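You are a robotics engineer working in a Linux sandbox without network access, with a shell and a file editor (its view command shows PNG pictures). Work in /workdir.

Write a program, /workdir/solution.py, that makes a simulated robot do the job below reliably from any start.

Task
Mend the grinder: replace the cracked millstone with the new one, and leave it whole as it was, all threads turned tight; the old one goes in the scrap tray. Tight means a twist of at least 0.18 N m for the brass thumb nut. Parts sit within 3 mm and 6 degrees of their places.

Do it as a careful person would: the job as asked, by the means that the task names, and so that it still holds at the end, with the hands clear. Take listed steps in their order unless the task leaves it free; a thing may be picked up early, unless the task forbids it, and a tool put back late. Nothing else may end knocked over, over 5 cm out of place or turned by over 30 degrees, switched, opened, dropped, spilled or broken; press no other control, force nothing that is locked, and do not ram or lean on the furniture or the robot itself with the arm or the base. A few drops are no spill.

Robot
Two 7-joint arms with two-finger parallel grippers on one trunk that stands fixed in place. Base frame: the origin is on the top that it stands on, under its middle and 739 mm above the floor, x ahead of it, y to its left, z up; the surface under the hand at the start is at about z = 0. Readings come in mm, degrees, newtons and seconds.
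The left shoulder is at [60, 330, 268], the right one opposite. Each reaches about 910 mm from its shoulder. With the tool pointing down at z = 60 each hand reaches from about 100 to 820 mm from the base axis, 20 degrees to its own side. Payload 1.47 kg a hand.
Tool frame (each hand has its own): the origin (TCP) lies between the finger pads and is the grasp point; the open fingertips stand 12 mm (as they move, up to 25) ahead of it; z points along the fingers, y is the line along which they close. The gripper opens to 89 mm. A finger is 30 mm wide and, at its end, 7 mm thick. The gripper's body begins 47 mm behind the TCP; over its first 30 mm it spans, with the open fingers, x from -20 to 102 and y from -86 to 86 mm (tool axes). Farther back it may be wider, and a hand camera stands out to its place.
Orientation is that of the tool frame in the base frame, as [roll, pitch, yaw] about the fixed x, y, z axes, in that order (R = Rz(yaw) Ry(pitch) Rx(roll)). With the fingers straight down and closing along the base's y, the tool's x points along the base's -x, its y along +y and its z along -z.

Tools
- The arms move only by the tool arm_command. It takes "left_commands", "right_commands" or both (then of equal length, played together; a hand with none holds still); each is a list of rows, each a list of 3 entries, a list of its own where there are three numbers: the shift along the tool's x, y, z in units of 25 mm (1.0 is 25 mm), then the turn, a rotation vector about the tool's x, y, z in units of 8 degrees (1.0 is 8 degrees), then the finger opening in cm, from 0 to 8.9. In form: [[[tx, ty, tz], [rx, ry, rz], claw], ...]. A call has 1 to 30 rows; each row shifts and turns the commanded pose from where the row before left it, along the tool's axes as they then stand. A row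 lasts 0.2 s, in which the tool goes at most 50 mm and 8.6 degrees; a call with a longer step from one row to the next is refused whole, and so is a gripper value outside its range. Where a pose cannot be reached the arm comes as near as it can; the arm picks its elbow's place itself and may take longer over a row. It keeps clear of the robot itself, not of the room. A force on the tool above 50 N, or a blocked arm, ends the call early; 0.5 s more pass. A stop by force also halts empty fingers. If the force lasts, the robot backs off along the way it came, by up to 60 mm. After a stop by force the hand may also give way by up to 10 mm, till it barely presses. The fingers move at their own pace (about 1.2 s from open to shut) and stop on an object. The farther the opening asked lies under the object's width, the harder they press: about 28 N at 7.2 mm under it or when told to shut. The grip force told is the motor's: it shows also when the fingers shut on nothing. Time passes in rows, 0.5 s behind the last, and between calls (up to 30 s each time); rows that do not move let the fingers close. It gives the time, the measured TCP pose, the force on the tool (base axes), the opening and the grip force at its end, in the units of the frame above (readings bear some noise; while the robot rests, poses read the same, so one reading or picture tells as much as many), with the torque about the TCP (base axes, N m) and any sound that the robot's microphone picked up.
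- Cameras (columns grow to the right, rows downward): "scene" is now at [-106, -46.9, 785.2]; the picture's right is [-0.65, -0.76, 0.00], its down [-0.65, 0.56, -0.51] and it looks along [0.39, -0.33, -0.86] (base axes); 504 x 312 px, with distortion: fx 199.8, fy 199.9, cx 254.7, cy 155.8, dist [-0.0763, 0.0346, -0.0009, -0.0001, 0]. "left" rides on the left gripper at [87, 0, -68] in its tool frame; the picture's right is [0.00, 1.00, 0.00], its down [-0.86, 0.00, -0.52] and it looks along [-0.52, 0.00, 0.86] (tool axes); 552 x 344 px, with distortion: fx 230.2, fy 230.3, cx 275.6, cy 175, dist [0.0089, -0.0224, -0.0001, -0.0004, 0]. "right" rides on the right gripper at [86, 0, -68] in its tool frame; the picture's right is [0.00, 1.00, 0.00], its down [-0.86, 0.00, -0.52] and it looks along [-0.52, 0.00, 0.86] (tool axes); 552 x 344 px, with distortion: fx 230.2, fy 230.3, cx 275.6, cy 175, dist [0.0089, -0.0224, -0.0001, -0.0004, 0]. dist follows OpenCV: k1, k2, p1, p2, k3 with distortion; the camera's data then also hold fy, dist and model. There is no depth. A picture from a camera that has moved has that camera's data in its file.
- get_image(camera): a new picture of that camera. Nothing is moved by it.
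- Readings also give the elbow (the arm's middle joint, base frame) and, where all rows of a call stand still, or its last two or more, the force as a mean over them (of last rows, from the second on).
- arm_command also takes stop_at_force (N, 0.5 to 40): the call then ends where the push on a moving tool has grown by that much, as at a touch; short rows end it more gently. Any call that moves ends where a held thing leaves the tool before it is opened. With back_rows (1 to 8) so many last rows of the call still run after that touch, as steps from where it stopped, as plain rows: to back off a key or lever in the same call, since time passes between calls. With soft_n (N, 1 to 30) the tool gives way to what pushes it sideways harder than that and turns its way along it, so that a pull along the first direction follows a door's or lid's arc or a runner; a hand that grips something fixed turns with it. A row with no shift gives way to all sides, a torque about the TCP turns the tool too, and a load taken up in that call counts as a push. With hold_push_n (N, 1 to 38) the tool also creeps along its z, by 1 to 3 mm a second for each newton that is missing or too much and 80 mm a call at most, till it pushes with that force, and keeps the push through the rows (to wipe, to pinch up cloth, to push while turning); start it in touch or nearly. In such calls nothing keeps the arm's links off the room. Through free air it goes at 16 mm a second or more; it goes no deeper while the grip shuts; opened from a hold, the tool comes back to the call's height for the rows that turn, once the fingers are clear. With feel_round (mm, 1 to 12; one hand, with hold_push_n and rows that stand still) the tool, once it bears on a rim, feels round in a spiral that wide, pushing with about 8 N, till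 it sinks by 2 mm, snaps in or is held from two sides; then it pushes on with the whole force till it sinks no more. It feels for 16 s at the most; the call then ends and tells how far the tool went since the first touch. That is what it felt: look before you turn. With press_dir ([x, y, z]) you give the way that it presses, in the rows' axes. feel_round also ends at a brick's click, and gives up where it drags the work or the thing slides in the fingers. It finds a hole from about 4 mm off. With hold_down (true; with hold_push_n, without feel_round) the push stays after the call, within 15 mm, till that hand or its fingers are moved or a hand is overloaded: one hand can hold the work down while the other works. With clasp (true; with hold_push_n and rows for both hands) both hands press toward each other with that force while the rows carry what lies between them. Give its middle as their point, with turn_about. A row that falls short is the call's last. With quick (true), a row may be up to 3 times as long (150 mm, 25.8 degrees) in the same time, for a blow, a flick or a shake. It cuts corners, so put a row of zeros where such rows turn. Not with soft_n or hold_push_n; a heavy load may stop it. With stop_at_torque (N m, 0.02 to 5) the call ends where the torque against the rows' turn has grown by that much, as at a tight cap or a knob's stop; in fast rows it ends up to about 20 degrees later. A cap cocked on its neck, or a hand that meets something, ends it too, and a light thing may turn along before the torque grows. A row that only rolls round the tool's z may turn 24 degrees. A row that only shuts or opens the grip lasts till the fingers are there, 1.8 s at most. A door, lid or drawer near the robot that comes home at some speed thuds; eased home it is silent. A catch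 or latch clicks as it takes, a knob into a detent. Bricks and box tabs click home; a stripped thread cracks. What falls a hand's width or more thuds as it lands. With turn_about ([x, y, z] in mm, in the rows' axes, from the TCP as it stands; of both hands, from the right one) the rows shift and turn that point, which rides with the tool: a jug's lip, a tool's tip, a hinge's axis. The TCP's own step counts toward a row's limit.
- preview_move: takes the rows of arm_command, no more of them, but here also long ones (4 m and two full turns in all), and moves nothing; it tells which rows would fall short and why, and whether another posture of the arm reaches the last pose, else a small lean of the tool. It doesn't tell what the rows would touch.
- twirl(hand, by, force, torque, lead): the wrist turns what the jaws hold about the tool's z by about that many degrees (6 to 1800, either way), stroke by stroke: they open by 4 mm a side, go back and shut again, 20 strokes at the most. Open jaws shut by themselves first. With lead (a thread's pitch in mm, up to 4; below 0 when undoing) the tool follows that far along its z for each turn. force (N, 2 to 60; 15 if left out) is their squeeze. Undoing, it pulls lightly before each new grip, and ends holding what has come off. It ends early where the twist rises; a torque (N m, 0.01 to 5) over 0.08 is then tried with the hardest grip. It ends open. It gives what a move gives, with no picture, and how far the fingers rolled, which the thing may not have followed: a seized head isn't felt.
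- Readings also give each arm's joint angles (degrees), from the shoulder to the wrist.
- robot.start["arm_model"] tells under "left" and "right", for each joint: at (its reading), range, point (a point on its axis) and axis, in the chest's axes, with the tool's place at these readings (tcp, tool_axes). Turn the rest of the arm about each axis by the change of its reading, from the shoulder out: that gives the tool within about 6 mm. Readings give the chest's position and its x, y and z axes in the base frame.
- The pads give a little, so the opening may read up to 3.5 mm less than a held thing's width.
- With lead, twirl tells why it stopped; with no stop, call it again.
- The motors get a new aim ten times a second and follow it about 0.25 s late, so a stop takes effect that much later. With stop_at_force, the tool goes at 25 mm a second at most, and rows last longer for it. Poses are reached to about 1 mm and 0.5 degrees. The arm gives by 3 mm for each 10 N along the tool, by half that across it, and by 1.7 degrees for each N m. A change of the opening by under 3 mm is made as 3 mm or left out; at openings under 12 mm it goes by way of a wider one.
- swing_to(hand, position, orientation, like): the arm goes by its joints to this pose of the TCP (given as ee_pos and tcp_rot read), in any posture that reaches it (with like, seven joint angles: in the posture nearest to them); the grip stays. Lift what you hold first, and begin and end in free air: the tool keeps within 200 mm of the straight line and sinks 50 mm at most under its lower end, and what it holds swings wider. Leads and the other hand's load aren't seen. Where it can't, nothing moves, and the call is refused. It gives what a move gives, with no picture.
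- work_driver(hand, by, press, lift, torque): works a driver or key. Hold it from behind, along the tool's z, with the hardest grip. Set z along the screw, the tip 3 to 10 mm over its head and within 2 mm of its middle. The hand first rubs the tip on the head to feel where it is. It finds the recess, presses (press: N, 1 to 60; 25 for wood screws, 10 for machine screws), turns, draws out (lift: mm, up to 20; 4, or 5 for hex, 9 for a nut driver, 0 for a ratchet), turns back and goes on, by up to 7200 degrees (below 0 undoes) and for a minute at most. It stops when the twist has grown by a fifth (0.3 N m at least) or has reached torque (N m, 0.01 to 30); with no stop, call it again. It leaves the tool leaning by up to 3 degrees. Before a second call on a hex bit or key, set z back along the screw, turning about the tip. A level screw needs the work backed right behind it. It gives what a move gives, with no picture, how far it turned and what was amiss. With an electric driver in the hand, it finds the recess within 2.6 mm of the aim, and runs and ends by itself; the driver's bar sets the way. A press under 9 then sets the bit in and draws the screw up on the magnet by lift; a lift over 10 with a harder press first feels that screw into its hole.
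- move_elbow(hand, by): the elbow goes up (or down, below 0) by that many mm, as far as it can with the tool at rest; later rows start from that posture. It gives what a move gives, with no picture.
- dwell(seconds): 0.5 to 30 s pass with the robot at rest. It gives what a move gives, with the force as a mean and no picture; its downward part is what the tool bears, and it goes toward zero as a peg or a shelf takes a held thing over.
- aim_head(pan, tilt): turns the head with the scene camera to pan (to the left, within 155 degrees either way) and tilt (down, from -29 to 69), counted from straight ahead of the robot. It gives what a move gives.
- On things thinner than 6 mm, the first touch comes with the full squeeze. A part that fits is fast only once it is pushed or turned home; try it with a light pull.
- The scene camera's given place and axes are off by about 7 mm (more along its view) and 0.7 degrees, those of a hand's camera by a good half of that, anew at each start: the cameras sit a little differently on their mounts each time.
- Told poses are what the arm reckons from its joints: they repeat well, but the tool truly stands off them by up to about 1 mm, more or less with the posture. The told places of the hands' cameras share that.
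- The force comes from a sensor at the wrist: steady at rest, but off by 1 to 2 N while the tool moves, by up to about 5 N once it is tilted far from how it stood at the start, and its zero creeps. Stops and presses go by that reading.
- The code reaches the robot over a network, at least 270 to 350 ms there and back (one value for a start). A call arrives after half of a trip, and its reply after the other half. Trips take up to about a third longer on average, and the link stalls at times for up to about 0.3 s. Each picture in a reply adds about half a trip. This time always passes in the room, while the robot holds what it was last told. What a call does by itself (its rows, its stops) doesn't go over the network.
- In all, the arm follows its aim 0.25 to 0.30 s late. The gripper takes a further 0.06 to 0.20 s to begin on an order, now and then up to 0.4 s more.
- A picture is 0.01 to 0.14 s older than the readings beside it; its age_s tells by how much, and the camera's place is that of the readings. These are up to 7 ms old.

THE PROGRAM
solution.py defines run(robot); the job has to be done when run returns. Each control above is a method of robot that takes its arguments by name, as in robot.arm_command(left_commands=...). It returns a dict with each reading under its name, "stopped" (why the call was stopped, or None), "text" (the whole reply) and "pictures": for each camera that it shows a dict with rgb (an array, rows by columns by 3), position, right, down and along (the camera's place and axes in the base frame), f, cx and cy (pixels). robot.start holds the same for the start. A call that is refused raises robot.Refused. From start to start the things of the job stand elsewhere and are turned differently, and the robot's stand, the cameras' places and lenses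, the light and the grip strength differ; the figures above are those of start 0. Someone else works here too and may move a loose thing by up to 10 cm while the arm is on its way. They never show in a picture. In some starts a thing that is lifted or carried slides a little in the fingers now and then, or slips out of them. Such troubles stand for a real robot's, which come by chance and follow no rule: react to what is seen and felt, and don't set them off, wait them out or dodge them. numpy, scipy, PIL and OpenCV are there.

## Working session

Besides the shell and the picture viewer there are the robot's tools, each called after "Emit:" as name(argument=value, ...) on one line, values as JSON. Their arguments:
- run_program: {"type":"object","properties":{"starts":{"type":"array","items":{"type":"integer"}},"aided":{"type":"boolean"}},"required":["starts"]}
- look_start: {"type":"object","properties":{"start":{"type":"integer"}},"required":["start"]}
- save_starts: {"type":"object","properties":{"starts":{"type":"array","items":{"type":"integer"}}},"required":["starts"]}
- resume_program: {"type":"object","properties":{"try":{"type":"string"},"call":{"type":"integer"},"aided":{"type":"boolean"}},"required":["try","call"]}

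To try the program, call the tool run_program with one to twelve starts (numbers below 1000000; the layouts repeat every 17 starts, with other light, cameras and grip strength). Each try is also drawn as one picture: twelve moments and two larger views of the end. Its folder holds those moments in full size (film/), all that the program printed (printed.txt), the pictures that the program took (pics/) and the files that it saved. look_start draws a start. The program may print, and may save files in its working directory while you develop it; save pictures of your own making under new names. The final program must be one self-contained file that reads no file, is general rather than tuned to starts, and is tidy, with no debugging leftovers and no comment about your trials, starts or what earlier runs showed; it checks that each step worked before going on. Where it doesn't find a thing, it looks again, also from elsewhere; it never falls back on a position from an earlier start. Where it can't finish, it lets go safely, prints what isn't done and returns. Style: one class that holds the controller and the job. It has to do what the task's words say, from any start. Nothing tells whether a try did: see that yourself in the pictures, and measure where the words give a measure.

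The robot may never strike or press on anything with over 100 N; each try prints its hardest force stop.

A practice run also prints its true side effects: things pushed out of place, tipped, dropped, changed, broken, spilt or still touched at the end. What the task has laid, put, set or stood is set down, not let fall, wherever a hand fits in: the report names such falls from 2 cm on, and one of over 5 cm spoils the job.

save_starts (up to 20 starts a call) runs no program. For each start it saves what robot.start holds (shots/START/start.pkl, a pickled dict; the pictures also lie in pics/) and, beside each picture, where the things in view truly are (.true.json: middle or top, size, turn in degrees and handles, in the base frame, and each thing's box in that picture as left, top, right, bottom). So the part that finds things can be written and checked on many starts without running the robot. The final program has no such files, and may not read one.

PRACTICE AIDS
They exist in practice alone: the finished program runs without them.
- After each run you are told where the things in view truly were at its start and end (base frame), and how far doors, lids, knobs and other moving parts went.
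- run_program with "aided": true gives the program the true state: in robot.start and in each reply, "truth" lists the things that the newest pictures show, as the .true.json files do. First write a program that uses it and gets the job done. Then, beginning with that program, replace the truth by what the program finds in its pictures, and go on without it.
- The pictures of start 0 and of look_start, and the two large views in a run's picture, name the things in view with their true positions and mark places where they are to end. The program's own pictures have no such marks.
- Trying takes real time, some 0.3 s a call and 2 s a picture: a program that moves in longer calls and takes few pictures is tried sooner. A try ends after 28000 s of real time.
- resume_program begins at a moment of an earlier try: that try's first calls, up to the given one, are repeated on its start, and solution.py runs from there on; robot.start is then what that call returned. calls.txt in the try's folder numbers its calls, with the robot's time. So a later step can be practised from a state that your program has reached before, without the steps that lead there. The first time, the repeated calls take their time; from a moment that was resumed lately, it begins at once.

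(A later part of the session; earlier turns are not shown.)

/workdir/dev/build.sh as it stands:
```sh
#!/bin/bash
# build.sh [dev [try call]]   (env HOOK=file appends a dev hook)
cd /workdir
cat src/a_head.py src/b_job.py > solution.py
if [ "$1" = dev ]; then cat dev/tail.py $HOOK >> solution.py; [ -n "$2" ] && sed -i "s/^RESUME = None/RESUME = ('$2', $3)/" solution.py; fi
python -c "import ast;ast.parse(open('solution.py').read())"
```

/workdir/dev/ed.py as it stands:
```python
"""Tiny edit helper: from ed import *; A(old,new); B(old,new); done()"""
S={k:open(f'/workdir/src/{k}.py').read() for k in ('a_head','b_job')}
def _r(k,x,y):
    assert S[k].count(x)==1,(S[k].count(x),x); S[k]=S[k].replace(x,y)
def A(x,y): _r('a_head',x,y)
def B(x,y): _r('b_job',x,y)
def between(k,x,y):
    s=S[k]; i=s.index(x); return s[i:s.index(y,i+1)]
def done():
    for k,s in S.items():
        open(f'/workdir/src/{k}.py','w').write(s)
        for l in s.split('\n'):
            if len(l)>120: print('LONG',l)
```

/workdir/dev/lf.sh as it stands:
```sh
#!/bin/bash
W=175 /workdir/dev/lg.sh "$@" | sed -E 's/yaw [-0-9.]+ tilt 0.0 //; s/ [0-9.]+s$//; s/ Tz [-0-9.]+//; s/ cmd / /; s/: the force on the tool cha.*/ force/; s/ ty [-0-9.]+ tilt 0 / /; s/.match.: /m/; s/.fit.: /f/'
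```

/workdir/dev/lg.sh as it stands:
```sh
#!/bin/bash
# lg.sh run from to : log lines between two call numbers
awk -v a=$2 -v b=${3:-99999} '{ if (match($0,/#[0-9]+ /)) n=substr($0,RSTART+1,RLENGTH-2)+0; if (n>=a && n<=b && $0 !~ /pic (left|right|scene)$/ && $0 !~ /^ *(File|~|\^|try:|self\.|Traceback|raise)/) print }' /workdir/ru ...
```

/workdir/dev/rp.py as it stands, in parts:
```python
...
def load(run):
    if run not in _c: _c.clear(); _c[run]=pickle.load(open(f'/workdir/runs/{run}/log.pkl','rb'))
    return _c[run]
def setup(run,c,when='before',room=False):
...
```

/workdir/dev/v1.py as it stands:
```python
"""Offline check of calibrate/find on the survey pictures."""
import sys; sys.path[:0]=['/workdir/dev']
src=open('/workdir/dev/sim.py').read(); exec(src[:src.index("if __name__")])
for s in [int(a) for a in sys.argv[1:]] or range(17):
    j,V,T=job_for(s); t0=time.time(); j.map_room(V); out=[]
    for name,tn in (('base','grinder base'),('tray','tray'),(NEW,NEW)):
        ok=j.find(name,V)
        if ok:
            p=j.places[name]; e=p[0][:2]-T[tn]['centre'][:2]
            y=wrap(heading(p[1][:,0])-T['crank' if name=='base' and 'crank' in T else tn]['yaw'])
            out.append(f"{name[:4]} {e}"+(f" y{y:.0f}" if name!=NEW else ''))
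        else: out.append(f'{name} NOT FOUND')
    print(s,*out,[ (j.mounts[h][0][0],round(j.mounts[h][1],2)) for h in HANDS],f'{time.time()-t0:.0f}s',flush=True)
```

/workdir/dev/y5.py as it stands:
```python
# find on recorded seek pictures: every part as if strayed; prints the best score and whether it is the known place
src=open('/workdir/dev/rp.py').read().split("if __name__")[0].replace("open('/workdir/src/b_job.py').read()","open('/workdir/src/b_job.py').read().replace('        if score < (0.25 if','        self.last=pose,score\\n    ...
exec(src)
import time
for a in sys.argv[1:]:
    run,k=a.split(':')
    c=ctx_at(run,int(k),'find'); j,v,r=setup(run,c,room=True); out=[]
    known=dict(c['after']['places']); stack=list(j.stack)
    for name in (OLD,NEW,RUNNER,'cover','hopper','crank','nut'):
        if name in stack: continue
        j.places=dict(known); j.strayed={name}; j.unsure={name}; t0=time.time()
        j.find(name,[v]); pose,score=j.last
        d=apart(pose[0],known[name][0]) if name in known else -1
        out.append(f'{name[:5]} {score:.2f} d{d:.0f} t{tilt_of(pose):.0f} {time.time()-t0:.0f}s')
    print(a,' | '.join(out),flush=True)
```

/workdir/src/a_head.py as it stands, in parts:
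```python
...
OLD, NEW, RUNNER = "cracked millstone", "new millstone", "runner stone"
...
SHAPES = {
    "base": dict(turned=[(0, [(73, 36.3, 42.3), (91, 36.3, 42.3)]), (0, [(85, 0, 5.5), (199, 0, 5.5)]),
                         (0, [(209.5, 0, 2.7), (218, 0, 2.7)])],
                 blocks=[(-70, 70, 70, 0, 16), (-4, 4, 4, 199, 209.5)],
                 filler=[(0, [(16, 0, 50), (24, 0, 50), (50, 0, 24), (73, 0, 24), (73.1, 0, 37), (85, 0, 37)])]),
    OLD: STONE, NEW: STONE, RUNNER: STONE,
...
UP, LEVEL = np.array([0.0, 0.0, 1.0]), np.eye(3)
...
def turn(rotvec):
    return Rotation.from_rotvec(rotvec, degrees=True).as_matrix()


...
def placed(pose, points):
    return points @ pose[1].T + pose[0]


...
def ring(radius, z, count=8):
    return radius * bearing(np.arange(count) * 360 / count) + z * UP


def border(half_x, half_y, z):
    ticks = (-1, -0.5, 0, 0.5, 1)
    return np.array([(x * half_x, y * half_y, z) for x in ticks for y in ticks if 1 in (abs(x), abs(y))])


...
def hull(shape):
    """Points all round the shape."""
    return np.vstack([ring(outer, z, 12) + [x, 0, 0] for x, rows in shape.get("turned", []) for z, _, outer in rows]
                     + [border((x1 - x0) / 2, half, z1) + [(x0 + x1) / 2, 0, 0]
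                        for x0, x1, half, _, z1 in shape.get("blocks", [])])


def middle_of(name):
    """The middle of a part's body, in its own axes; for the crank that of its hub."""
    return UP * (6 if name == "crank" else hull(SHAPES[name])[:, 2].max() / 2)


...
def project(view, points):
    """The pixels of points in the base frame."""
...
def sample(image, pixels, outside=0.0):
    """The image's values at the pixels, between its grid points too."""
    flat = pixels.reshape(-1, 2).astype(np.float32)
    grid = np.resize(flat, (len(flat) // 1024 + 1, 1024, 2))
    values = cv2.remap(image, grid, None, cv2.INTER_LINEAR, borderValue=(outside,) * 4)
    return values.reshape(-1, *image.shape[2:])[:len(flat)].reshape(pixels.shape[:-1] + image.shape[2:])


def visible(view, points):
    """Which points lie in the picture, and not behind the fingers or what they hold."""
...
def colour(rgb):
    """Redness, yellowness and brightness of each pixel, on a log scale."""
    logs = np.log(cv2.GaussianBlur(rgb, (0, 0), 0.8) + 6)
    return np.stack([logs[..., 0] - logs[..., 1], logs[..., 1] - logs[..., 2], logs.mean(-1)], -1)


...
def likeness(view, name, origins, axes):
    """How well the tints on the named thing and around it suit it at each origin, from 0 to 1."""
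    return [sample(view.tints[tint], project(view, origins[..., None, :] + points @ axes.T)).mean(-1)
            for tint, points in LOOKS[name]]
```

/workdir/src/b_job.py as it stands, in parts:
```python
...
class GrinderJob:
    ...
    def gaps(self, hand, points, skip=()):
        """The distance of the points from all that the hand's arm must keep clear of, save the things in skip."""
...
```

View /workdir/view/b.png

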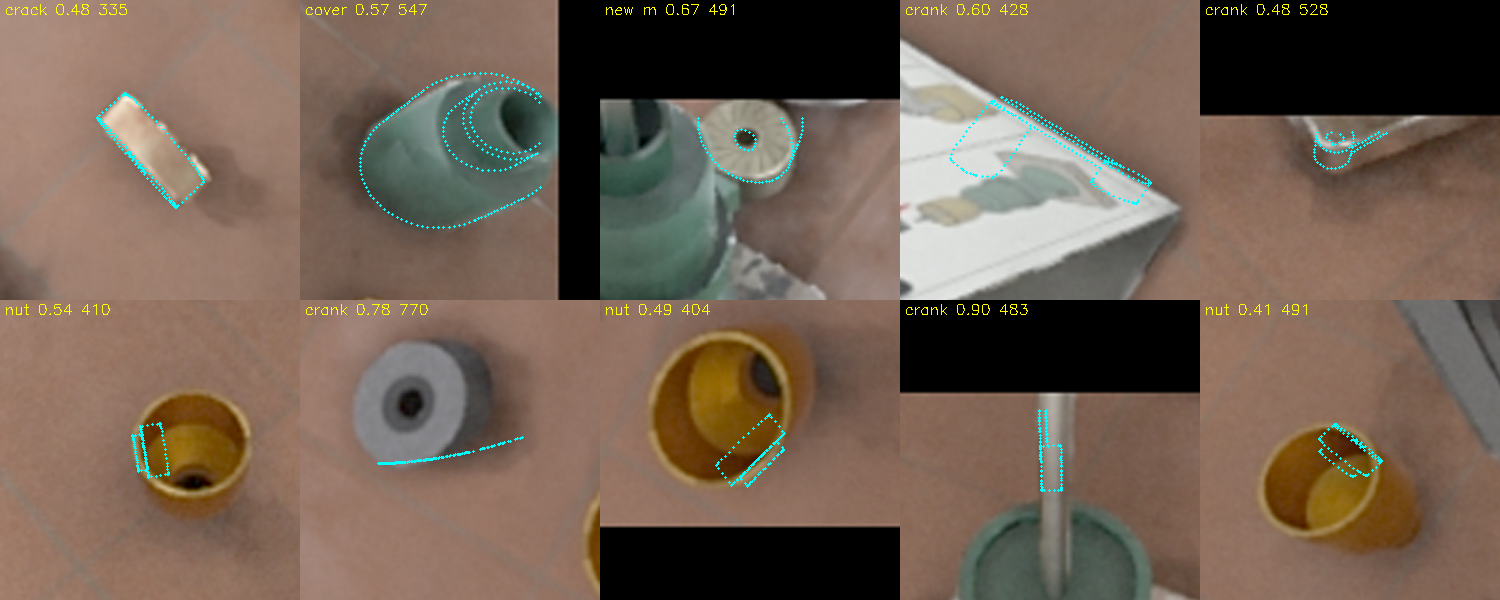

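```bash
cd /workdir && export OMP_NUM_THREADS=1 OPENBLAS_NUM_THREADS=1 && PYTHONPATH=dev python - <<'EOF'
from ed import *
A("    r2 = x * x + y * y\n","    r2 = np.minimum(x * x + y * y, 3)\n")
B('''        for _ in range(4):
            k, i = np.unravel_index(total.argmax(), total.shape)''','''        for _ in range(6):
            k, i = np.unravel_index(total.argmax(), total.shape)''')
B('''            found.append((pose, score * np.sqrt(total[k, i] * likeness(view, name, *pose)[0])))
''','''            if name in self.unsure:
                score *= self.exposure(name, view, pose)
            found.append((pose, score * np.sqrt(total[k, i] * likeness(view, name, *pose)[0])))
''')
B('''    def find(self, name, views):''','''    def exposure(self, name, view, pose):
        """How much of a part at this pose the view would show: none if something else stands in the line of sight."""
        sight = np.linspace(placed(pose, middle_of(name)), view.eye[0], 80)
        clear = self.gaps(self.busy, sight, ["tray", *self.strayed]).min() > 3
        return clear * visible(view, placed(pose, hull(SHAPES[name]))).mean() ** 3

    def find(self, name, views):''')
done()
EOF
(python dev/y5.py 022_start5:160 022_start5:121 022_start4:144 022_start12:197 > /tmp/a.txt & python dev/y5.py 019_start1:215 022_start3:170 022_start8:172 022_start9:272 023_start9:237 > /tmp/b.txt; wait); cat /tmp/a.txt /tmp/b.txt; python dev/v1.py 2 4 | cut -c1-75
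```

```text
022_start5:160 crack 0.48 d342 t90 2s | new m 0.95 d11 t0 2s | runne 0.31 d580 t90 2s | cover 0.42 d2 t18 4s | hoppe 0.03 d189 t0 2s | crank 0.83 d3 t0 2s | nut 0.92 d3 t0 0s
022_start5:121 new m 0.28 d213 t90 2s | hoppe 0.72 d0 t180 3s | crank 0.60 d147 t90 2s | nut 1.00 d2 t0 1s
022_start4:144 new m 0.93 d1 t0 2s | runne 0.99 d1 t0 1s | cover 0.74 d2 t0 4s | hoppe 0.00 d814 t0 1s | crank 0.23 d464 t0 1s | nut 0.00 d713 t0 0s
022_start12:197 crack 0.10 d576 t18 2s | cover 0.83 d0 t0 3s | hoppe 0.88 d1 t0 3s | crank 0.71 d1 t0 2s | nut 0.96 d1 t0 1s
019_start1:215 crack 0.05 d151 t0 2s | cover 0.80 d0 t0 4s | hoppe 0.88 d2 t0 2s | crank 0.33 d686 t90 2s | nut 0.00 d587 t90 1s
022_start3:170 crack 0.88 d2 t0 2s | new m 1.00 d0 t0 2s | runne 0.90 d2 t0 2s | cover 0.26 d317 t90 4s | hoppe 0.82 d0 t0 3s | crank 0.54 d481 t90 2s | nut 0.03 d253 t0 1s
022_start8:172 crack 0.84 d2 t0 2s | new m 0.99 d0 t0 2s | runne 0.87 d2 t0 1s | cover 0.28 d386 t90 3s | hoppe 0.85 d1 t0 2s | crank 0.84 d3 t0 2s | nut 0.02 d687 t90 1s
022_start9:272 crack 0.20 d271 t90 2s | cover 0.84 d0 t0 3s | hoppe 0.81 d2 t0 2s | crank 0.85 d2 t0 1s | nut 1.00 d3 t0 1s
023_start9:237 crack 0.07 d397 t0 2s | hoppe 0.98 d0 t0 2s | crank 0.74 d4 t0 1s | nut 0.99 d4 t0 1s
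2 base [2. 2.] y-0 tray [ 4. -3.] y-179 new  [-1.  1.] [(array([ 92.9,  -1.
4 base [-3. -4.] y-180 tray [ 5. -2.] y179 new  [3. 0.] [(array([ 89.8,   3
```

```bash
cd /workdir && export OMP_NUM_THREADS=1 OPENBLAS_NUM_THREADS=1 && PYTHONPATH=dev python - <<'EOF'
from ed import *
A(between('a_head','# What a thing looks like from afar','def colour'),'''# What a thing looks like from afar: the tint at points around it, then the tints at points on it, in its own axes.
LOOKS = {
    "base": [("other", border(58, 58, 16)), ("green", np.vstack([ring(38, 88), ring(42, 25)]))],
    OLD: [("plain", ring(41, 9, 12)), ("tan", ring(17, 18))],
    NEW: [("table", ring(41, 9, 12)), ("sand", ring(17, 18))],
    RUNNER: [("table", ring(41, 9, 12)), ("slate", ring(17, 18))],
    "cover": [("table", ring(56, 25, 12)), ("green", ring(26, 44))],
    "hopper": [("table", ring(48, 30, 12)), ("brass", ring(20, 50))],
    "crank": [("table", np.array([(x, y, 2) for x in (0, 20, 40) for y in (-20, 20)] + [(-22, 0, 6)])),
              ("pale", np.array([(-6, 0, 12), (7, 0, 12), (22, 0, 4), (34, 0, 4), (46, 0, 4)])),
              ("tan", ring(4, 30) + [74, 0, 0])],
    "nut": [("table", ring(27, 8, 12)), ("brass", ring(8, 16))],
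    "tray": [("table", border(80, 70, 10)), ("pale", np.vstack([border(50, 40, 8), ring(18, 4)]))],
}


''')
A('"""How well the tints on the named thing and around it suit it at each origin, from 0 to 1."""','"""For each of the named thing\'s tints, how much of it shows with the thing at each origin, from 0 to 1."""')
B("likeness(view, name, origins, turn(yaw * UP)) for view","likeness(view, name, origins, turn(yaw * UP))[:2] for view")
B("likeness(view, name, *pose)[0])))","np.prod(likeness(view, name, *pose)[1:]))))")
done()
EOF
cat > /tmp/k.py <<'EOF'
exec(open('/workdir/dev/rp.py').read().split("if __name__")[0])
np.set_printoptions(precision=2)
for run in ['019_start1','022_start0','022_start12','022_start3','022_start4','022_start8','022_start9']:
    for c in load(run)['ctx']:
        if c['fn']=='locate' and c['what']=='crank' and 'result' in c and c['args'][1]>6:
            j,v,r=setup(run,c); cam=[k for n,k,_ in load(run)['log'][:c['call']+1] if n=='get_image'][-1]['camera']
            col=(colour(v.rgb)-j.table_colour[cam]).astype(np.float32)
            print(run,np.array(likeness(v,'crank',*c['result'])),sample(col,project(v,placed(c['result'],ring(4,30)+[74,0,0]))).mean(0))
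EOF
python /tmp/k.py; (python dev/y5.py 022_start5:160 022_start5:121 022_start4:144 022_start12:197 > /tmp/a.txt & python dev/y5.py 019_start1:215 022_start3:170 022_start8:172 022_start9:272 023_start9:237 > /tmp/b.txt; wait); cat /tmp/a.txt /tmp/b.txt | grep -o "crank[^|]*"
```

```text
019_start1 [1.   1.   0.32] [-0.06  0.19  0.  ]
019_start1 [1.   1.   0.37] [-0.06  0.19 -0.03]
022_start0 [1.   1.   0.62] [-0.08  0.19  0.43]
022_start0 [1.   1.   0.75] [-0.08  0.18  0.55]
022_start12 [1.   1.   0.93] [-0.07  0.16  0.43]
022_start12 [1.   1.   0.88] [-0.07  0.16  0.37]
022_start3 [1.   1.   0.77] [-0.09  0.18  0.54]
022_start3 [1.   1.   0.93] [-0.08  0.16  0.49]
022_start4 [1.   1.   0.77] [-0.07  0.18  0.39]
022_start4 [1.   1.   0.86] [-0.07  0.17  0.34]
022_start8 [1.   1.   0.66] [-0.07  0.18  0.3 ]
022_start8 [1.   1.   0.69] [-0.08  0.16  0.32]
022_start9 [1.   1.   0.89] [-0.09  0.15  0.71]
crank 0.79 d3 t0 2s 
crank 0.00 d147 t90 2s 
crank 0.00 d428 t90 2s 
crank 0.03 d243 t0 2s 
crank 0.00 d722 t90 2s 
crank 0.00 d481 t90 2s 
crank 0.82 d3 t0 2s 
crank 0.84 d2 t0 2s 
crank 0.61 d4 t0 2s 
```

```bash
cd /workdir && export OMP_NUM_THREADS=1 OPENBLAS_NUM_THREADS=1 && PYTHONPATH=dev python - <<'EOF'
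from ed import *
A('"tan": ((-0.2, 0.05), (-0.12, 0.2), (0.15, 9))','"tan": ((-0.2, 0.05), (-0.12, 0.28), (0.15, 9))')
done()
EOF
python dev/sim.py 0 5 9 | cut -c1-250; dev/build.sh dev
```

```text
0 OK right 0|set crac r 38 tray rows 1278 6s
5 OK right 0|set crac r 38 tray|grip new  r 28.0 room 3|set new  r 28  rows 1321 8s
9 OK right 0|set crac r 38 tray|grip new  r 19.0 room 17|set new  r 19  rows 1356 8s
```

Emit:
run_program(starts=[5,19,23,24,26,27,28,30,32,33], aided=true)

```text
start 5: the program ran to its end; ended at 695 s after 284 calls; force stops 1, the hardest at 50 N; side effects: none; picture: runs/024_start5/film.png
truly, at the start (base frame, mm): new millstone middle [128.0, -238.0, 9.0], turned -30.0 degrees; grey runner stone middle [201.0, -124.0, 112.0], turned -45.0 degrees; stone cover middle [201.0, -124.0, 116.0], turned -45.0 degrees; grinder hopper middle [201.0, -124.0, 163.0], turned -45.0 degrees; grinder crank middle [228.0, -150.0, 219.0], turned -45.0 degrees; brass thumb nut middle [201.0, -124.0, 219.0], turned -45.0 degrees; scrap top [407.0, -432.0, 4.0], turned -53.0 degrees; scrap tray middle [407.0, -432.0, 11.0], turned -53.0 degrees; grinder base middle [201.0, -124.0, 109.0], turned -45.0 degrees
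truly, at the end (base frame, mm): new millstone middle [128.0, -238.0, 9.0], turned -30.0 degrees; grey runner stone middle [519.0, -290.0, 9.0], turned -96.0 degrees; stone cover middle [341.0, 160.0, 31.0], turned 19.0 degrees; grinder hopper middle [191.0, 101.0, 28.0], turned -29.0 degrees; grinder crank middle [408.0, -208.0, 20.0], turned -80.0 degrees; brass thumb nut middle [282.0, 39.0, 8.0], turned -8.0 degrees; cracked millstone middle [408.0, -431.0, 13.0], turned -122.0 degrees; scrap top [407.0, -432.0, 4.0], turned -53.0 degrees
Stopped, as the right hand touched something on its way down. Not done: the new millstone isn't on the grinder; the runner stone isn't on the grinder; the cover isn't on the grinder; the hopper isn't on the grinder; the crank isn't on the grinder; the nut isn't on the grinder.
calls 285 time 694.7 cpu 71 tight False #156 the tray has been moved|#166 the right hand touched something on its way down|#170 the right hand touched something on its way down|#176 the right hand touched something on its way down|#182 the right hand touched something on its way down|#184 the right hand was held back on its way up|#185 the right hand didn't get where

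start 19: the program ran to its end; ended at 1057 s after 430 calls; force stops 0; side effects: none; picture: runs/024_start19/film.png
truly, at the start (base frame, mm): new millstone middle [276.0, -345.0, 9.0], turned -131.0 degrees; grey runner stone middle [166.0, -159.0, 112.0], turned -45.0 degrees; stone cover middle [166.0, -159.0, 116.0], turned -45.0 degrees; grinder hopper middle [166.0, -159.0, 163.0], turned -45.0 degrees; grinder crank middle [193.0, -186.0, 219.0], turned -45.0 degrees; brass thumb nut middle [166.0, -159.0, 219.0], turned -45.0 degrees; scrap top [357.0, -482.0, 4.0], turned -43.0 degrees; scrap tray middle [357.0, -482.0, 11.0], turned -43.0 degrees
truly, at the end (base frame, mm): new millstone middle [165.0, -159.0, 94.0], turned -75.0 degrees; stone cover middle [165.0, -159.0, 116.0], turned 43.0 degrees; grinder hopper middle [164.0, -159.0, 163.0], turned -43.0 degrees; grinder crank middle [192.0, -185.0, 219.0], turned -45.0 degrees; brass thumb nut middle [166.0, -159.0, 219.0], turned -113.0 degrees; cracked millstone middle [362.0, -483.0, 13.0], turned -136.0 degrees; scrap top [357.0, -482.0, 4.0], turned -43.0 degrees
calls 431 time 1057.1 cpu 37 tight True #159 the cracked millstone slipped out of the fingers|#223 the runner stone has shifted in the fingers|#240 the runner stone has shifted in the fingers|#322 the hopper doesn't go into its seat

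start 23: the program ran to its end; ended at 805 s after 321 calls; force stops 0; side effects: none; picture: runs/024_start23/film.png
truly, at the start (base frame, mm): new millstone middle [275.0, -281.0, 9.0], turned -27.0 degrees; grey runner stone middle [255.0, -130.0, 112.0], turned -90.0 degrees; stone cover middle [255.0, -130.0, 116.0], turned -90.0 degrees; grinder hopper middle [255.0, -130.0, 163.0], turned -90.0 degrees; grinder crank middle [255.0, -168.0, 219.0], turned -90.0 degrees; brass thumb nut middle [255.0, -130.0, 219.0], turned -90.0 degrees; scrap top [257.0, -450.0, 4.0], turned -89.0 degrees; grinder leaflet middle [525.0, -423.0, 133.0], turned -87.0 degrees; scrap tray middle [257.0, -450.0, 11.0], turned -89.0 degrees; grinder base middle [255.0, -130.0, 109.0], turned -90.0 degrees
truly, at the end (base frame, mm): new millstone middle [256.0, -129.0, 94.0], turned -10.0 degrees; stone cover middle [255.0, -129.0, 116.0], turned -142.0 degrees; grinder hopper middle [256.0, -128.0, 163.0], turned -82.0 degrees; grinder crank middle [255.0, -167.0, 219.0], turned -90.0 degrees; brass thumb nut middle [255.0, -130.0, 219.0], turned 9.0 degrees; cracked millstone middle [255.0, -446.0, 13.0], turned -176.0 degrees; scrap top [257.0, -450.0, 4.0], turned -89.0 degrees
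calls 322 time 804.4 cpu 33 tight True

start 24: the program ran to its end; ended at 871 s after 347 calls; force stops 0; side effects: none; picture: runs/024_start24/film.png
truly, at the start (base frame, mm): new millstone middle [195.0, -338.0, 9.0], turned -61.0 degrees; grey runner stone middle [166.0, -159.0, 112.0], turned -45.0 degrees; stone cover middle [166.0, -159.0, 116.0], turned -45.0 degrees; grinder hopper middle [166.0, -159.0, 163.0], turned -45.0 degrees; grinder crank middle [193.0, -186.0, 219.0], turned -45.0 degrees; brass thumb nut middle [166.0, -159.0, 219.0], turned -45.0 degrees; scrap top [326.0, -490.0, 4.0], turned -29.0 degrees; grinder base middle [166.0, -159.0, 109.0], turned -45.0 degrees; grinder leaflet middle [507.0, -252.0, 133.0], turned -40.0 degrees; scrap tray middle [326.0, -490.0, 11.0], turned -29.0 degrees
truly, at the end (base frame, mm): new millstone middle [166.0, -161.0, 94.0], turned -8.0 degrees; stone cover middle [166.0, -160.0, 116.0], turned -51.0 degrees; grinder hopper middle [167.0, -160.0, 163.0], turned -43.0 degrees; grinder crank middle [192.0, -186.0, 219.0], turned -45.0 degrees; brass thumb nut middle [165.0, -160.0, 219.0], turned -115.0 degrees; cracked millstone middle [323.0, -488.0, 13.0], turned -134.0 degrees; scrap top [326.0, -490.0, 4.0], turned -29.0 degrees
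calls 348 time 870.7 cpu 33 tight True #188 the runner stone slipped out of the fingers

start 26: the program ran to its end; ended at 23 s after 6 calls; force stops 0; side effects: none; picture: runs/024_start26/film.png
truly, at the start (base frame, mm): new millstone middle [300.0, -195.0, 9.0], turned 137.0 degrees; grey runner stone middle [201.0, -124.0, 112.0], turned -45.0 degrees; stone cover middle [201.0, -124.0, 116.0], turned -45.0 degrees; grinder hopper middle [201.0, -124.0, 163.0], turned -45.0 degrees; grinder crank middle [228.0, -150.0, 219.0], turned -45.0 degrees; brass thumb nut middle [201.0, -124.0, 219.0], turned -45.0 degrees; scrap top [363.0, -355.0, 4.0], turned -147.0 degrees; scrap tray middle [363.0, -355.0, 11.0], turned -147.0 degrees; grinder base middle [201.0, -124.0, 109.0], turned -45.0 degrees
truly, at the end (base frame, mm): new millstone middle [300.0, -195.0, 9.0], turned 137.0 degrees; stone cover middle [201.0, -124.0, 116.0], turned -45.0 degrees; grinder hopper middle [201.0, -124.0, 163.0], turned -45.0 degrees; grinder crank middle [228.0, -150.0, 219.0], turned -45.0 degrees; brass thumb nut middle [201.0, -124.0, 219.0], turned -45.0 degrees; scrap top [363.0, -355.0, 4.0], turned -147.0 degrees
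Stopped, as neither arm has room to work on the grinder. Not done: the new millstone isn't on the grinder; the cracked millstone isn't in the tray.
calls 7 time 23.2 cpu 9 tight False #5 neither arm has room to work on the grinder

start 27: the program ran to its end; ended at 820 s after 325 calls; force stops 0; side effects: none; picture: runs/024_start27/film.png
truly, at the start (base frame, mm): new millstone middle [247.0, -355.0, 9.0], turned -19.0 degrees; grey runner stone middle [237.0, -159.0, 112.0], turned -45.0 degrees; stone cover middle [237.0, -159.0, 116.0], turned -45.0 degrees; grinder hopper middle [237.0, -159.0, 163.0], turned -45.0 degrees; grinder crank middle [263.0, -186.0, 219.0], turned -45.0 degrees; brass thumb nut middle [237.0, -159.0, 219.0], turned -45.0 degrees; scrap top [535.0, -384.0, 4.0], turned -43.0 degrees; grinder base middle [237.0, -159.0, 109.0], turned -45.0 degrees
truly, at the end (base frame, mm): new millstone middle [238.0, -158.0, 94.0], turned 32.0 degrees; stone cover middle [238.0, -158.0, 116.0], turned 42.0 degrees; grinder hopper middle [238.0, -157.0, 163.0], turned -44.0 degrees; grinder crank middle [264.0, -185.0, 219.0], turned -45.0 degrees; brass thumb nut middle [237.0, -159.0, 219.0], turned -121.0 degrees; cracked millstone middle [533.0, -384.0, 13.0], turned -169.0 degrees; scrap top [535.0, -384.0, 4.0], turned -43.0 degrees
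calls 326 time 819.5 cpu 31 tight True

start 28: the program ran to its end; ended at 898 s after 354 calls; force stops 0; side effects: none; picture: runs/024_start28/film.png
truly, at the start (base frame, mm): new millstone middle [161.0, -21.0, 9.0], turned -91.0 degrees; grey runner stone middle [205.0, 120.0, 112.0], turned -90.0 degrees; stone cover middle [205.0, 120.0, 116.0], turned -90.0 degrees; grinder hopper middle [205.0, 120.0, 163.0], turned -90.0 degrees; grinder crank middle [205.0, 82.0, 219.0], turned -90.0 degrees; brass thumb nut middle [205.0, 120.0, 219.0], turned -90.0 degrees; scrap top [281.0, -206.0, 4.0], turned -94.0 degrees; grinder base middle [205.0, 120.0, 109.0], turned -90.0 degrees; grinder leaflet middle [537.0, -118.0, 133.0], turned -99.0 degrees
truly, at the end (base frame, mm): grey runner stone middle [206.0, 119.0, 112.0], turned -70.0 degrees; stone cover middle [205.0, 120.0, 116.0], turned -68.0 degrees; grinder hopper middle [206.0, 120.0, 163.0], turned -97.0 degrees; grinder crank middle [205.0, 82.0, 219.0], turned -90.0 degrees; brass thumb nut middle [205.0, 120.0, 219.0], turned -6.0 degrees; cracked millstone middle [279.0, -206.0, 13.0], turned 96.0 degrees; scrap top [281.0, -206.0, 4.0], turned -94.0 degrees
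calls 355 time 897.9 cpu 37 tight True #141 the runner stone slipped out of the fingers|#215 the cover isn't where it was

start 30: the program ran to its end; ended at 6359 s after 2944 calls; force stops 0; side effects: none; picture: runs/024_start30/film.png
truly, at the start (base frame, mm): new millstone middle [267.0, -45.0, 9.0], turned -120.0 degrees; grey runner stone middle [205.0, 120.0, 112.0], turned -90.0 degrees; stone cover middle [205.0, 120.0, 116.0], turned -90.0 degrees; grinder hopper middle [205.0, 120.0, 163.0], turned -90.0 degrees; grinder crank middle [205.0, 82.0, 219.0], turned -90.0 degrees; brass thumb nut middle [205.0, 120.0, 219.0], turned -90.0 degrees; scrap top [167.0, -194.0, 4.0], turned -70.0 degrees; grinder base middle [205.0, 120.0, 109.0], turned -90.0 degrees; grinder leaflet middle [535.0, -81.0, 133.0], turned -92.0 degrees
truly, at the end (base frame, mm): grey runner stone middle [209.0, 110.0, 112.0], turned -62.0 degrees; stone cover middle [209.0, 109.0, 116.0], turned -65.0 degrees; grinder hopper middle [210.0, 109.0, 163.0], turned -57.0 degrees; grinder crank middle [209.0, 71.0, 216.0], turned -90.0 degrees; brass thumb nut middle [209.0, 110.0, 220.0], turned -31.0 degrees; cracked millstone middle [165.0, -196.0, 13.0], turned -75.0 degrees; scrap top [167.0, -194.0, 4.0], turned -70.0 degrees
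Stopped, as the nut's thread didn't take. Not done: the nut isn't tight.
calls 2945 time 6358.6 cpu 74 tight False #262 the nut isn't where it was|#273 the nut slipped out of the fingers|#306 the nut's thread didn't take

start 32: the program ran to its end; ended at 858 s after 332 calls; force stops 0; side effects: none; picture: runs/024_start32/film.png
truly, at the start (base frame, mm): new millstone middle [214.0, -239.0, 9.0], turned 153.0 degrees; stone cover middle [166.0, -88.0, 116.0], turned -45.0 degrees; grinder hopper middle [166.0, -88.0, 163.0], turned -45.0 degrees; grinder crank middle [193.0, -115.0, 219.0], turned -45.0 degrees; brass thumb nut middle [166.0, -88.0, 219.0], turned -45.0 degrees; scrap top [392.0, -384.0, 4.0], turned -27.0 degrees; scrap tray middle [392.0, -384.0, 11.0], turned -27.0 degrees; grinder leaflet middle [592.0, -247.0, 133.0], turned -42.0 degrees
truly, at the end (base frame, mm): new millstone middle [168.0, -87.0, 94.0], turned -142.0 degrees; stone cover middle [168.0, -87.0, 116.0], turned -37.0 degrees; grinder hopper middle [168.0, -86.0, 163.0], turned -100.0 degrees; grinder crank middle [194.0, -114.0, 219.0], turned -45.0 degrees; brass thumb nut middle [168.0, -87.0, 219.0], turned 10.0 degrees; cracked millstone middle [394.0, -387.0, 13.0], turned -130.0 degrees; scrap top [392.0, -384.0, 4.0], turned -27.0 degrees
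calls 333 time 857.7 cpu 32 tight True

start 33: the program ran to its end; ended at 866 s after 341 calls; force stops 0; side effects: none; picture: runs/024_start33/film.png
truly, at the start (base frame, mm): new millstone middle [202.0, 16.0, 9.0], turned -159.0 degrees; grey runner stone middle [155.0, 170.0, 112.0], turned -90.0 degrees; stone cover middle [155.0, 170.0, 116.0], turned -90.0 degrees; grinder hopper middle [155.0, 170.0, 163.0], turned -90.0 degrees; grinder crank middle [155.0, 132.0, 219.0], turned -90.0 degrees; brass thumb nut middle [155.0, 170.0, 219.0], turned -90.0 degrees; scrap top [80.0, -170.0, 4.0], turned -85.0 degrees; grinder leaflet middle [500.0, -70.0, 133.0], turned -98.0 degrees
truly, at the end (base frame, mm): grey runner stone middle [154.0, 171.0, 112.0], turned -59.0 degrees; stone cover middle [154.0, 171.0, 116.0], turned -70.0 degrees; grinder hopper middle [154.0, 170.0, 163.0], turned -68.0 degrees; grinder crank middle [155.0, 133.0, 219.0], turned -90.0 degrees; brass thumb nut middle [155.0, 170.0, 219.0], turned -3.0 degrees; cracked millstone middle [79.0, -170.0, 13.0], turned -41.0 degrees; scrap top [80.0, -170.0, 4.0], turned -85.0 degrees
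calls 342 time 865.6 cpu 39 tight True #195 the cover isn't where it was|#235 the crank slipped out of the fingers
```

```bash
cd /workdir && cat runs/024_start26/log.txt | cut -c1-200; dev/lf.sh 024_start5 153 200 | grep -v "n=1 " | cut -c1-170
```

```text
#1 5s cmd l n=22 [222.6  78.4 599.5] [-57.2 -31.    0. ] F [-0.4  0.  -0.4] Tz 0.0 op 88.7 
#2 12s cmd r n=28 [ 341.1 -433.9  600.3] [-20.1 -31.2  -0.3] F [ 0.5  0.8 -0.3] Tz -0.07 op 88.7 
#3 pic left
= mount left [ 91.3   2.8 -76.1] 0.94 {'s': 0.89, 'f': 0.94}
#4 pic right
= mount right [ 86.5  -1.  -67.1] 0.91 {'s': 0.95, 'f': 0.91}
#5 pic scene
= find base at [ 727. -736.    0.] yaw 42.0 tilt 0.0 ERR [ 704.6 -393.4    0. ] true yaw -45.0 tilt 0 {'s': 0.36}  4.4s
= find tray at [ 362. -355.    0.] yaw 33.0 tilt 0.0 ERR [-0.9 -0.3  0. ] true yaw -147.0 tilt 0 {'s': 0.83}  3.9s
= find new millstone at [ 307. -199.    0.] yaw 0.0 tilt 0.0 ERR [ 7.9 -1.3  0. ] true yaw 137.0 tilt 0 {'s': 1.0}  0.2s
> inspect 
  > choose_station 
    !! choose_station RuntimeError('neither arm has room to work on the grinder') 
> leave 
  > back_off 
    #6 23s cmd r n=1 [ 341.2 -433.8  600. ] [-20.3 -31.2  -0.3] F [ 0.5  0.8 -0.4] Tz -0.07 op 88.7 
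 #154 372s r n=30 saf=12 [200.9 -122.4 267.9] [55.9 37.6 0.1] F [-0.4 -0.3 -1.1] op 56.7 
> scrap cracked millstone
 > set_down 340.0 cracked millstone
 #155 378s r n=22 [386.3 -426.5 109.3] [-20. 37.9 0.2] F [-0.1 0.1 -0.9] op 56.7 
 = locate_load cracked millstone at [383.7 -426.2 74.2] yaw -19.9 tilt 1.2 ERR [-1.5 0.3 -0.8] {'s': 0.74, 'f': 0.71} off [20.4 0.1 28.3] lean 38.1
 = locate tray at [408.7 -431. 0. ] ERR [1.2 1.5 0. ] {'s': 0.67, 'f': 0.64}
 !! set_down LookupError('the tray has been moved') 
> back_off cracked millstone
> scrap cracked millstone
 > set_down 340.0 cracked millstone
 #157 380s r n=3 [409. -431. 109.1] [-19.9 37.9 -0.2] F [-0.2 0.1 -1.2] op 56.7 
 = locate_load cracked millstone at [407.2 -430.6 74. ] yaw -19.9 tilt 1.1 ERR [-1.8 -0.3 0. ] {'s': 0.73, 'f': 0.69} off [20.5 0.1 28.1] lean 38.0
 = locate tray at [406.2 -430.3 0. ] ERR [-1.4 1.3 0. ] {'s': 0.85, 'f': 0.72}
 #159 384s r n=3 saf=8 [407.2 -430. 69.7] [-19.9 37.9 0.3] F [-0.1 -0.1 -0.8] op 56.7 
 #160 388s r n=29 saf=2 [407.9 -430.9 38.9] [-20.4 37.9 -0.2] F [-0.1 0.1 0.3] op 56.7 STOP row 15  force
 #162 393s r n=15 saf=12 [408.1 -431.1 109.4] [-20.4 37.8 -0.2] F [-0.2 0. -0.1] op 72.1 
 = locate cracked millstone at [407.9 -429.9 4. ] ERR [-0.5 1. 0. ] {'s': 0.9, 'f': 0.62}
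> pick new millstone 
 > choose_grip new millstone 
 = grip right [139.9 -235.9 28.8 6. 28. ] 3 -1
 #164 397s r n=12 [138.2 -236.3 100.3] [6.2 28.1 0.3] F [-0.1 -0.3 0. ] op 78.0 
 = locate new millstone at [127.3 -237.7 0. ] ERR [-0.7 0.4 0. ] {'s': 0.87, 'f': 0.67}
 #166 399s r n=16 saf=4.0 [138.6 -236.5 98.4] [6.1 28.3 0. ] F [-0.2 -0.3 0.2] op 78.0 
 !! pick LookupError('the right hand touched something on its way down') 
> back_off 
> pick new millstone 
 > choose_grip new millstone 
 = grip right [126.1 -226.7 28.8 96. 28. ] -3 -7
 #168 408s r n=23 [126.4 -226.6 99.1] [95.9 28. -0. ] F [0.1 -0.3 0.1] op 78.0 
 = locate new millstone at [126.9 -239.5 0. ] ERR [-1.4 1.3 0. ] {'s': 0.88, 'f': 0.7}
 #170 412s r n=16 saf=4.0 [125.4 -227.8 32.7] [95.8 27.6 0.4] F [0.1 -0.2 0.1] op 78.0 STOP row 16  force
 !! pick LookupError('the right hand touched something on its way down') 
> back_off 
 #172 417s r n=13 saf=12 [125.2 -227.1 95.5] [95.7 27.6 0.3] F [0.1 0.2 0.2] op 78.0 
> pick new millstone 
 > choose_grip new millstone 
 = grip right [139. -238.2 28.9 186. -38. ] 0 -11
 #173 424s r n=21 [138.9 -238.4 99. ] [-173.9 -38.4 0.2] F [-0.3 0. 0.6] op 78.0 
 #174 426s move_elbow r by=200 [138.8 -238.1 99.2] [-173.9 -38.3 0.2] F [-0.3 0. 0.5] op 78.0 
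 right hand out of reach, approached as far as the arm can: row 1
 = locate new millstone at [127.9 -239.4 0. ] ERR [0.2 1.4 0. ] {'s': 1.0, 'f': 0.89}
 #176 428s r n=15 saf=4.0 [140.4 -237.3 94.7] [-173.9 -37.8 -0.2] F [-0.2 0. 0.1] op 78.0 
 !! pick LookupError('the right hand touched something on its way down') 
> back_off 
> pick new millstone 
 > choose_grip new millstone 
 = grip right [138.7 -237.1 28.8 12. 28. ] 4 -11
 #178 438s r n=18 [190.8 -177.8 240.4] [87.2 -0.3 -0.2] F [0.5 0. 0. ] op 78.0 
 #179 442s r n=17 [138.6 -237.5 98.5] [12.4 28.2 -0.1] F [0. 0. 0.4] op 78.0 
 #180 444s move_elbow r by=200 [138.9 -236.8 98.3] [12.4 28. -0.2] F [0. 0.2 0.1] op 78.0 
 right hand out of reach, approached as far as the arm can: row 1
 = locate new millstone at [127.2 -238.5 0. ] ERR [-0.9 -0.3 0. ] {'s': 0.86, 'f': 0.64}
 #182 449s r n=15 saf=4.0 [137.7 -235.8 32.9] [12. 28. -0.3] F [-0.5 -0.8 0.6] op 78.0 STOP row 15  force
 !! pick LookupError('the right hand touched something on its way down') 
> back_off 
 #184 452s r n=13 saf=12 [137.7 -236. 40.1] [11.9 28. -0.2] F [-0.1 0.1 0.2] op 78.0 
 !! back_off LookupError('the right hand was held back on its way up') 
> pick new millstone 
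 > choose_grip new millstone 
 = grip right [126.1 -227.5 28.8 96. 28. ] -3 -19
 #185 455s r n=24 [136.3 -235.7 57. ] [11.9 27.8 0.5] F [-0.2 -0.1 -0.1] op 78.0 
 !! pick LookupError("the right hand didn't get where it should: the arm fell short") 
> back_off 
 #187 458s r n=8 saf=12 [137. -235.6 95.2] [11.9 28. -0.2] F [0. -0.3 -0.2] op 78.0 
> pick new millstone 
 > choose_grip new millstone 
 = grip right [138. -236.2 28.8 12. 28. ] 4 -23
 #188 460s r n=3 [138.5 -235.6 99. ] [11.9 28. -0.2] F [0. -0.3 -0.1] op 78.0 
 #189 462s move_elbow r by=200 [138.1 -235.6 98.8] [11.9 28. -0.2] F [0.1 -0.5 0.1] op 78.0 
 right hand out of reach, approached as far as the arm can: row 1
 = locate new millstone at [127.1 -238.4 0. ] ERR [-1. -0.2 0. ] {'s': 0.85, 'f': 0.71}
 #191 466s r n=15 saf=4.0 [137.1 -235.9 58.9] [12. 28. -0.] F [0.1 0. 0.3] op 78.0 
 !! pick LookupError('the right hand touched something on its way down') 
> back_off 
 #193 469s r n=8 saf=12 [137.5 -236.2 74.5] [12. 27.9 0. ] F [-0.2 -0.2 0.3] op 78.0 
 !! back_off LookupError('the right hand was held back on its way up') 
> pick new millstone 
 > choose_grip new millstone 
 = grip right [139.2 -237.1 28.9 186. -38. ] -1 -24
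 #194 477s r n=18 [184.6 -180.5 239.7] [81.7 1.6 -0.1] F [0.3 0.2 -0.1] op 78.0 
 #195 481s r n=18 [138.9 -237.8 99.4] [-173.7 -37.7 -0.1] F [-0.1 -0.3 -0.2] op 78.0 
 = locate new millstone at [127.8 -239.5 0. ] ERR [0.4 1.5 0. ] {'s': 0.97, 'f': 0.8}
 #197 483s r n=16 saf=4.0 [140.1 -238.2 95.6] [-173.9 -38.3 -0.3] F [-0.2 0. -0.2] op 78.0 
 !! pick LookupError('the right hand touched something on its way down') 
> back_off 
> pick new millstone 
 > choose_grip new millstone 
 = grip right [139.9 -238.2 28.9 186. -38. ] 0 -35
 #199 486s r n=4 [140.2 -238.1 98.7] [-174.4 -38. 0.2] F [-0.2 -0.3 0. ] op 78.0 
 = locate new millstone at [127.8 -239.6 0. ] ERR [0.3 1.6 0. ] {'s': 1.0, 'f': 0.91}
```

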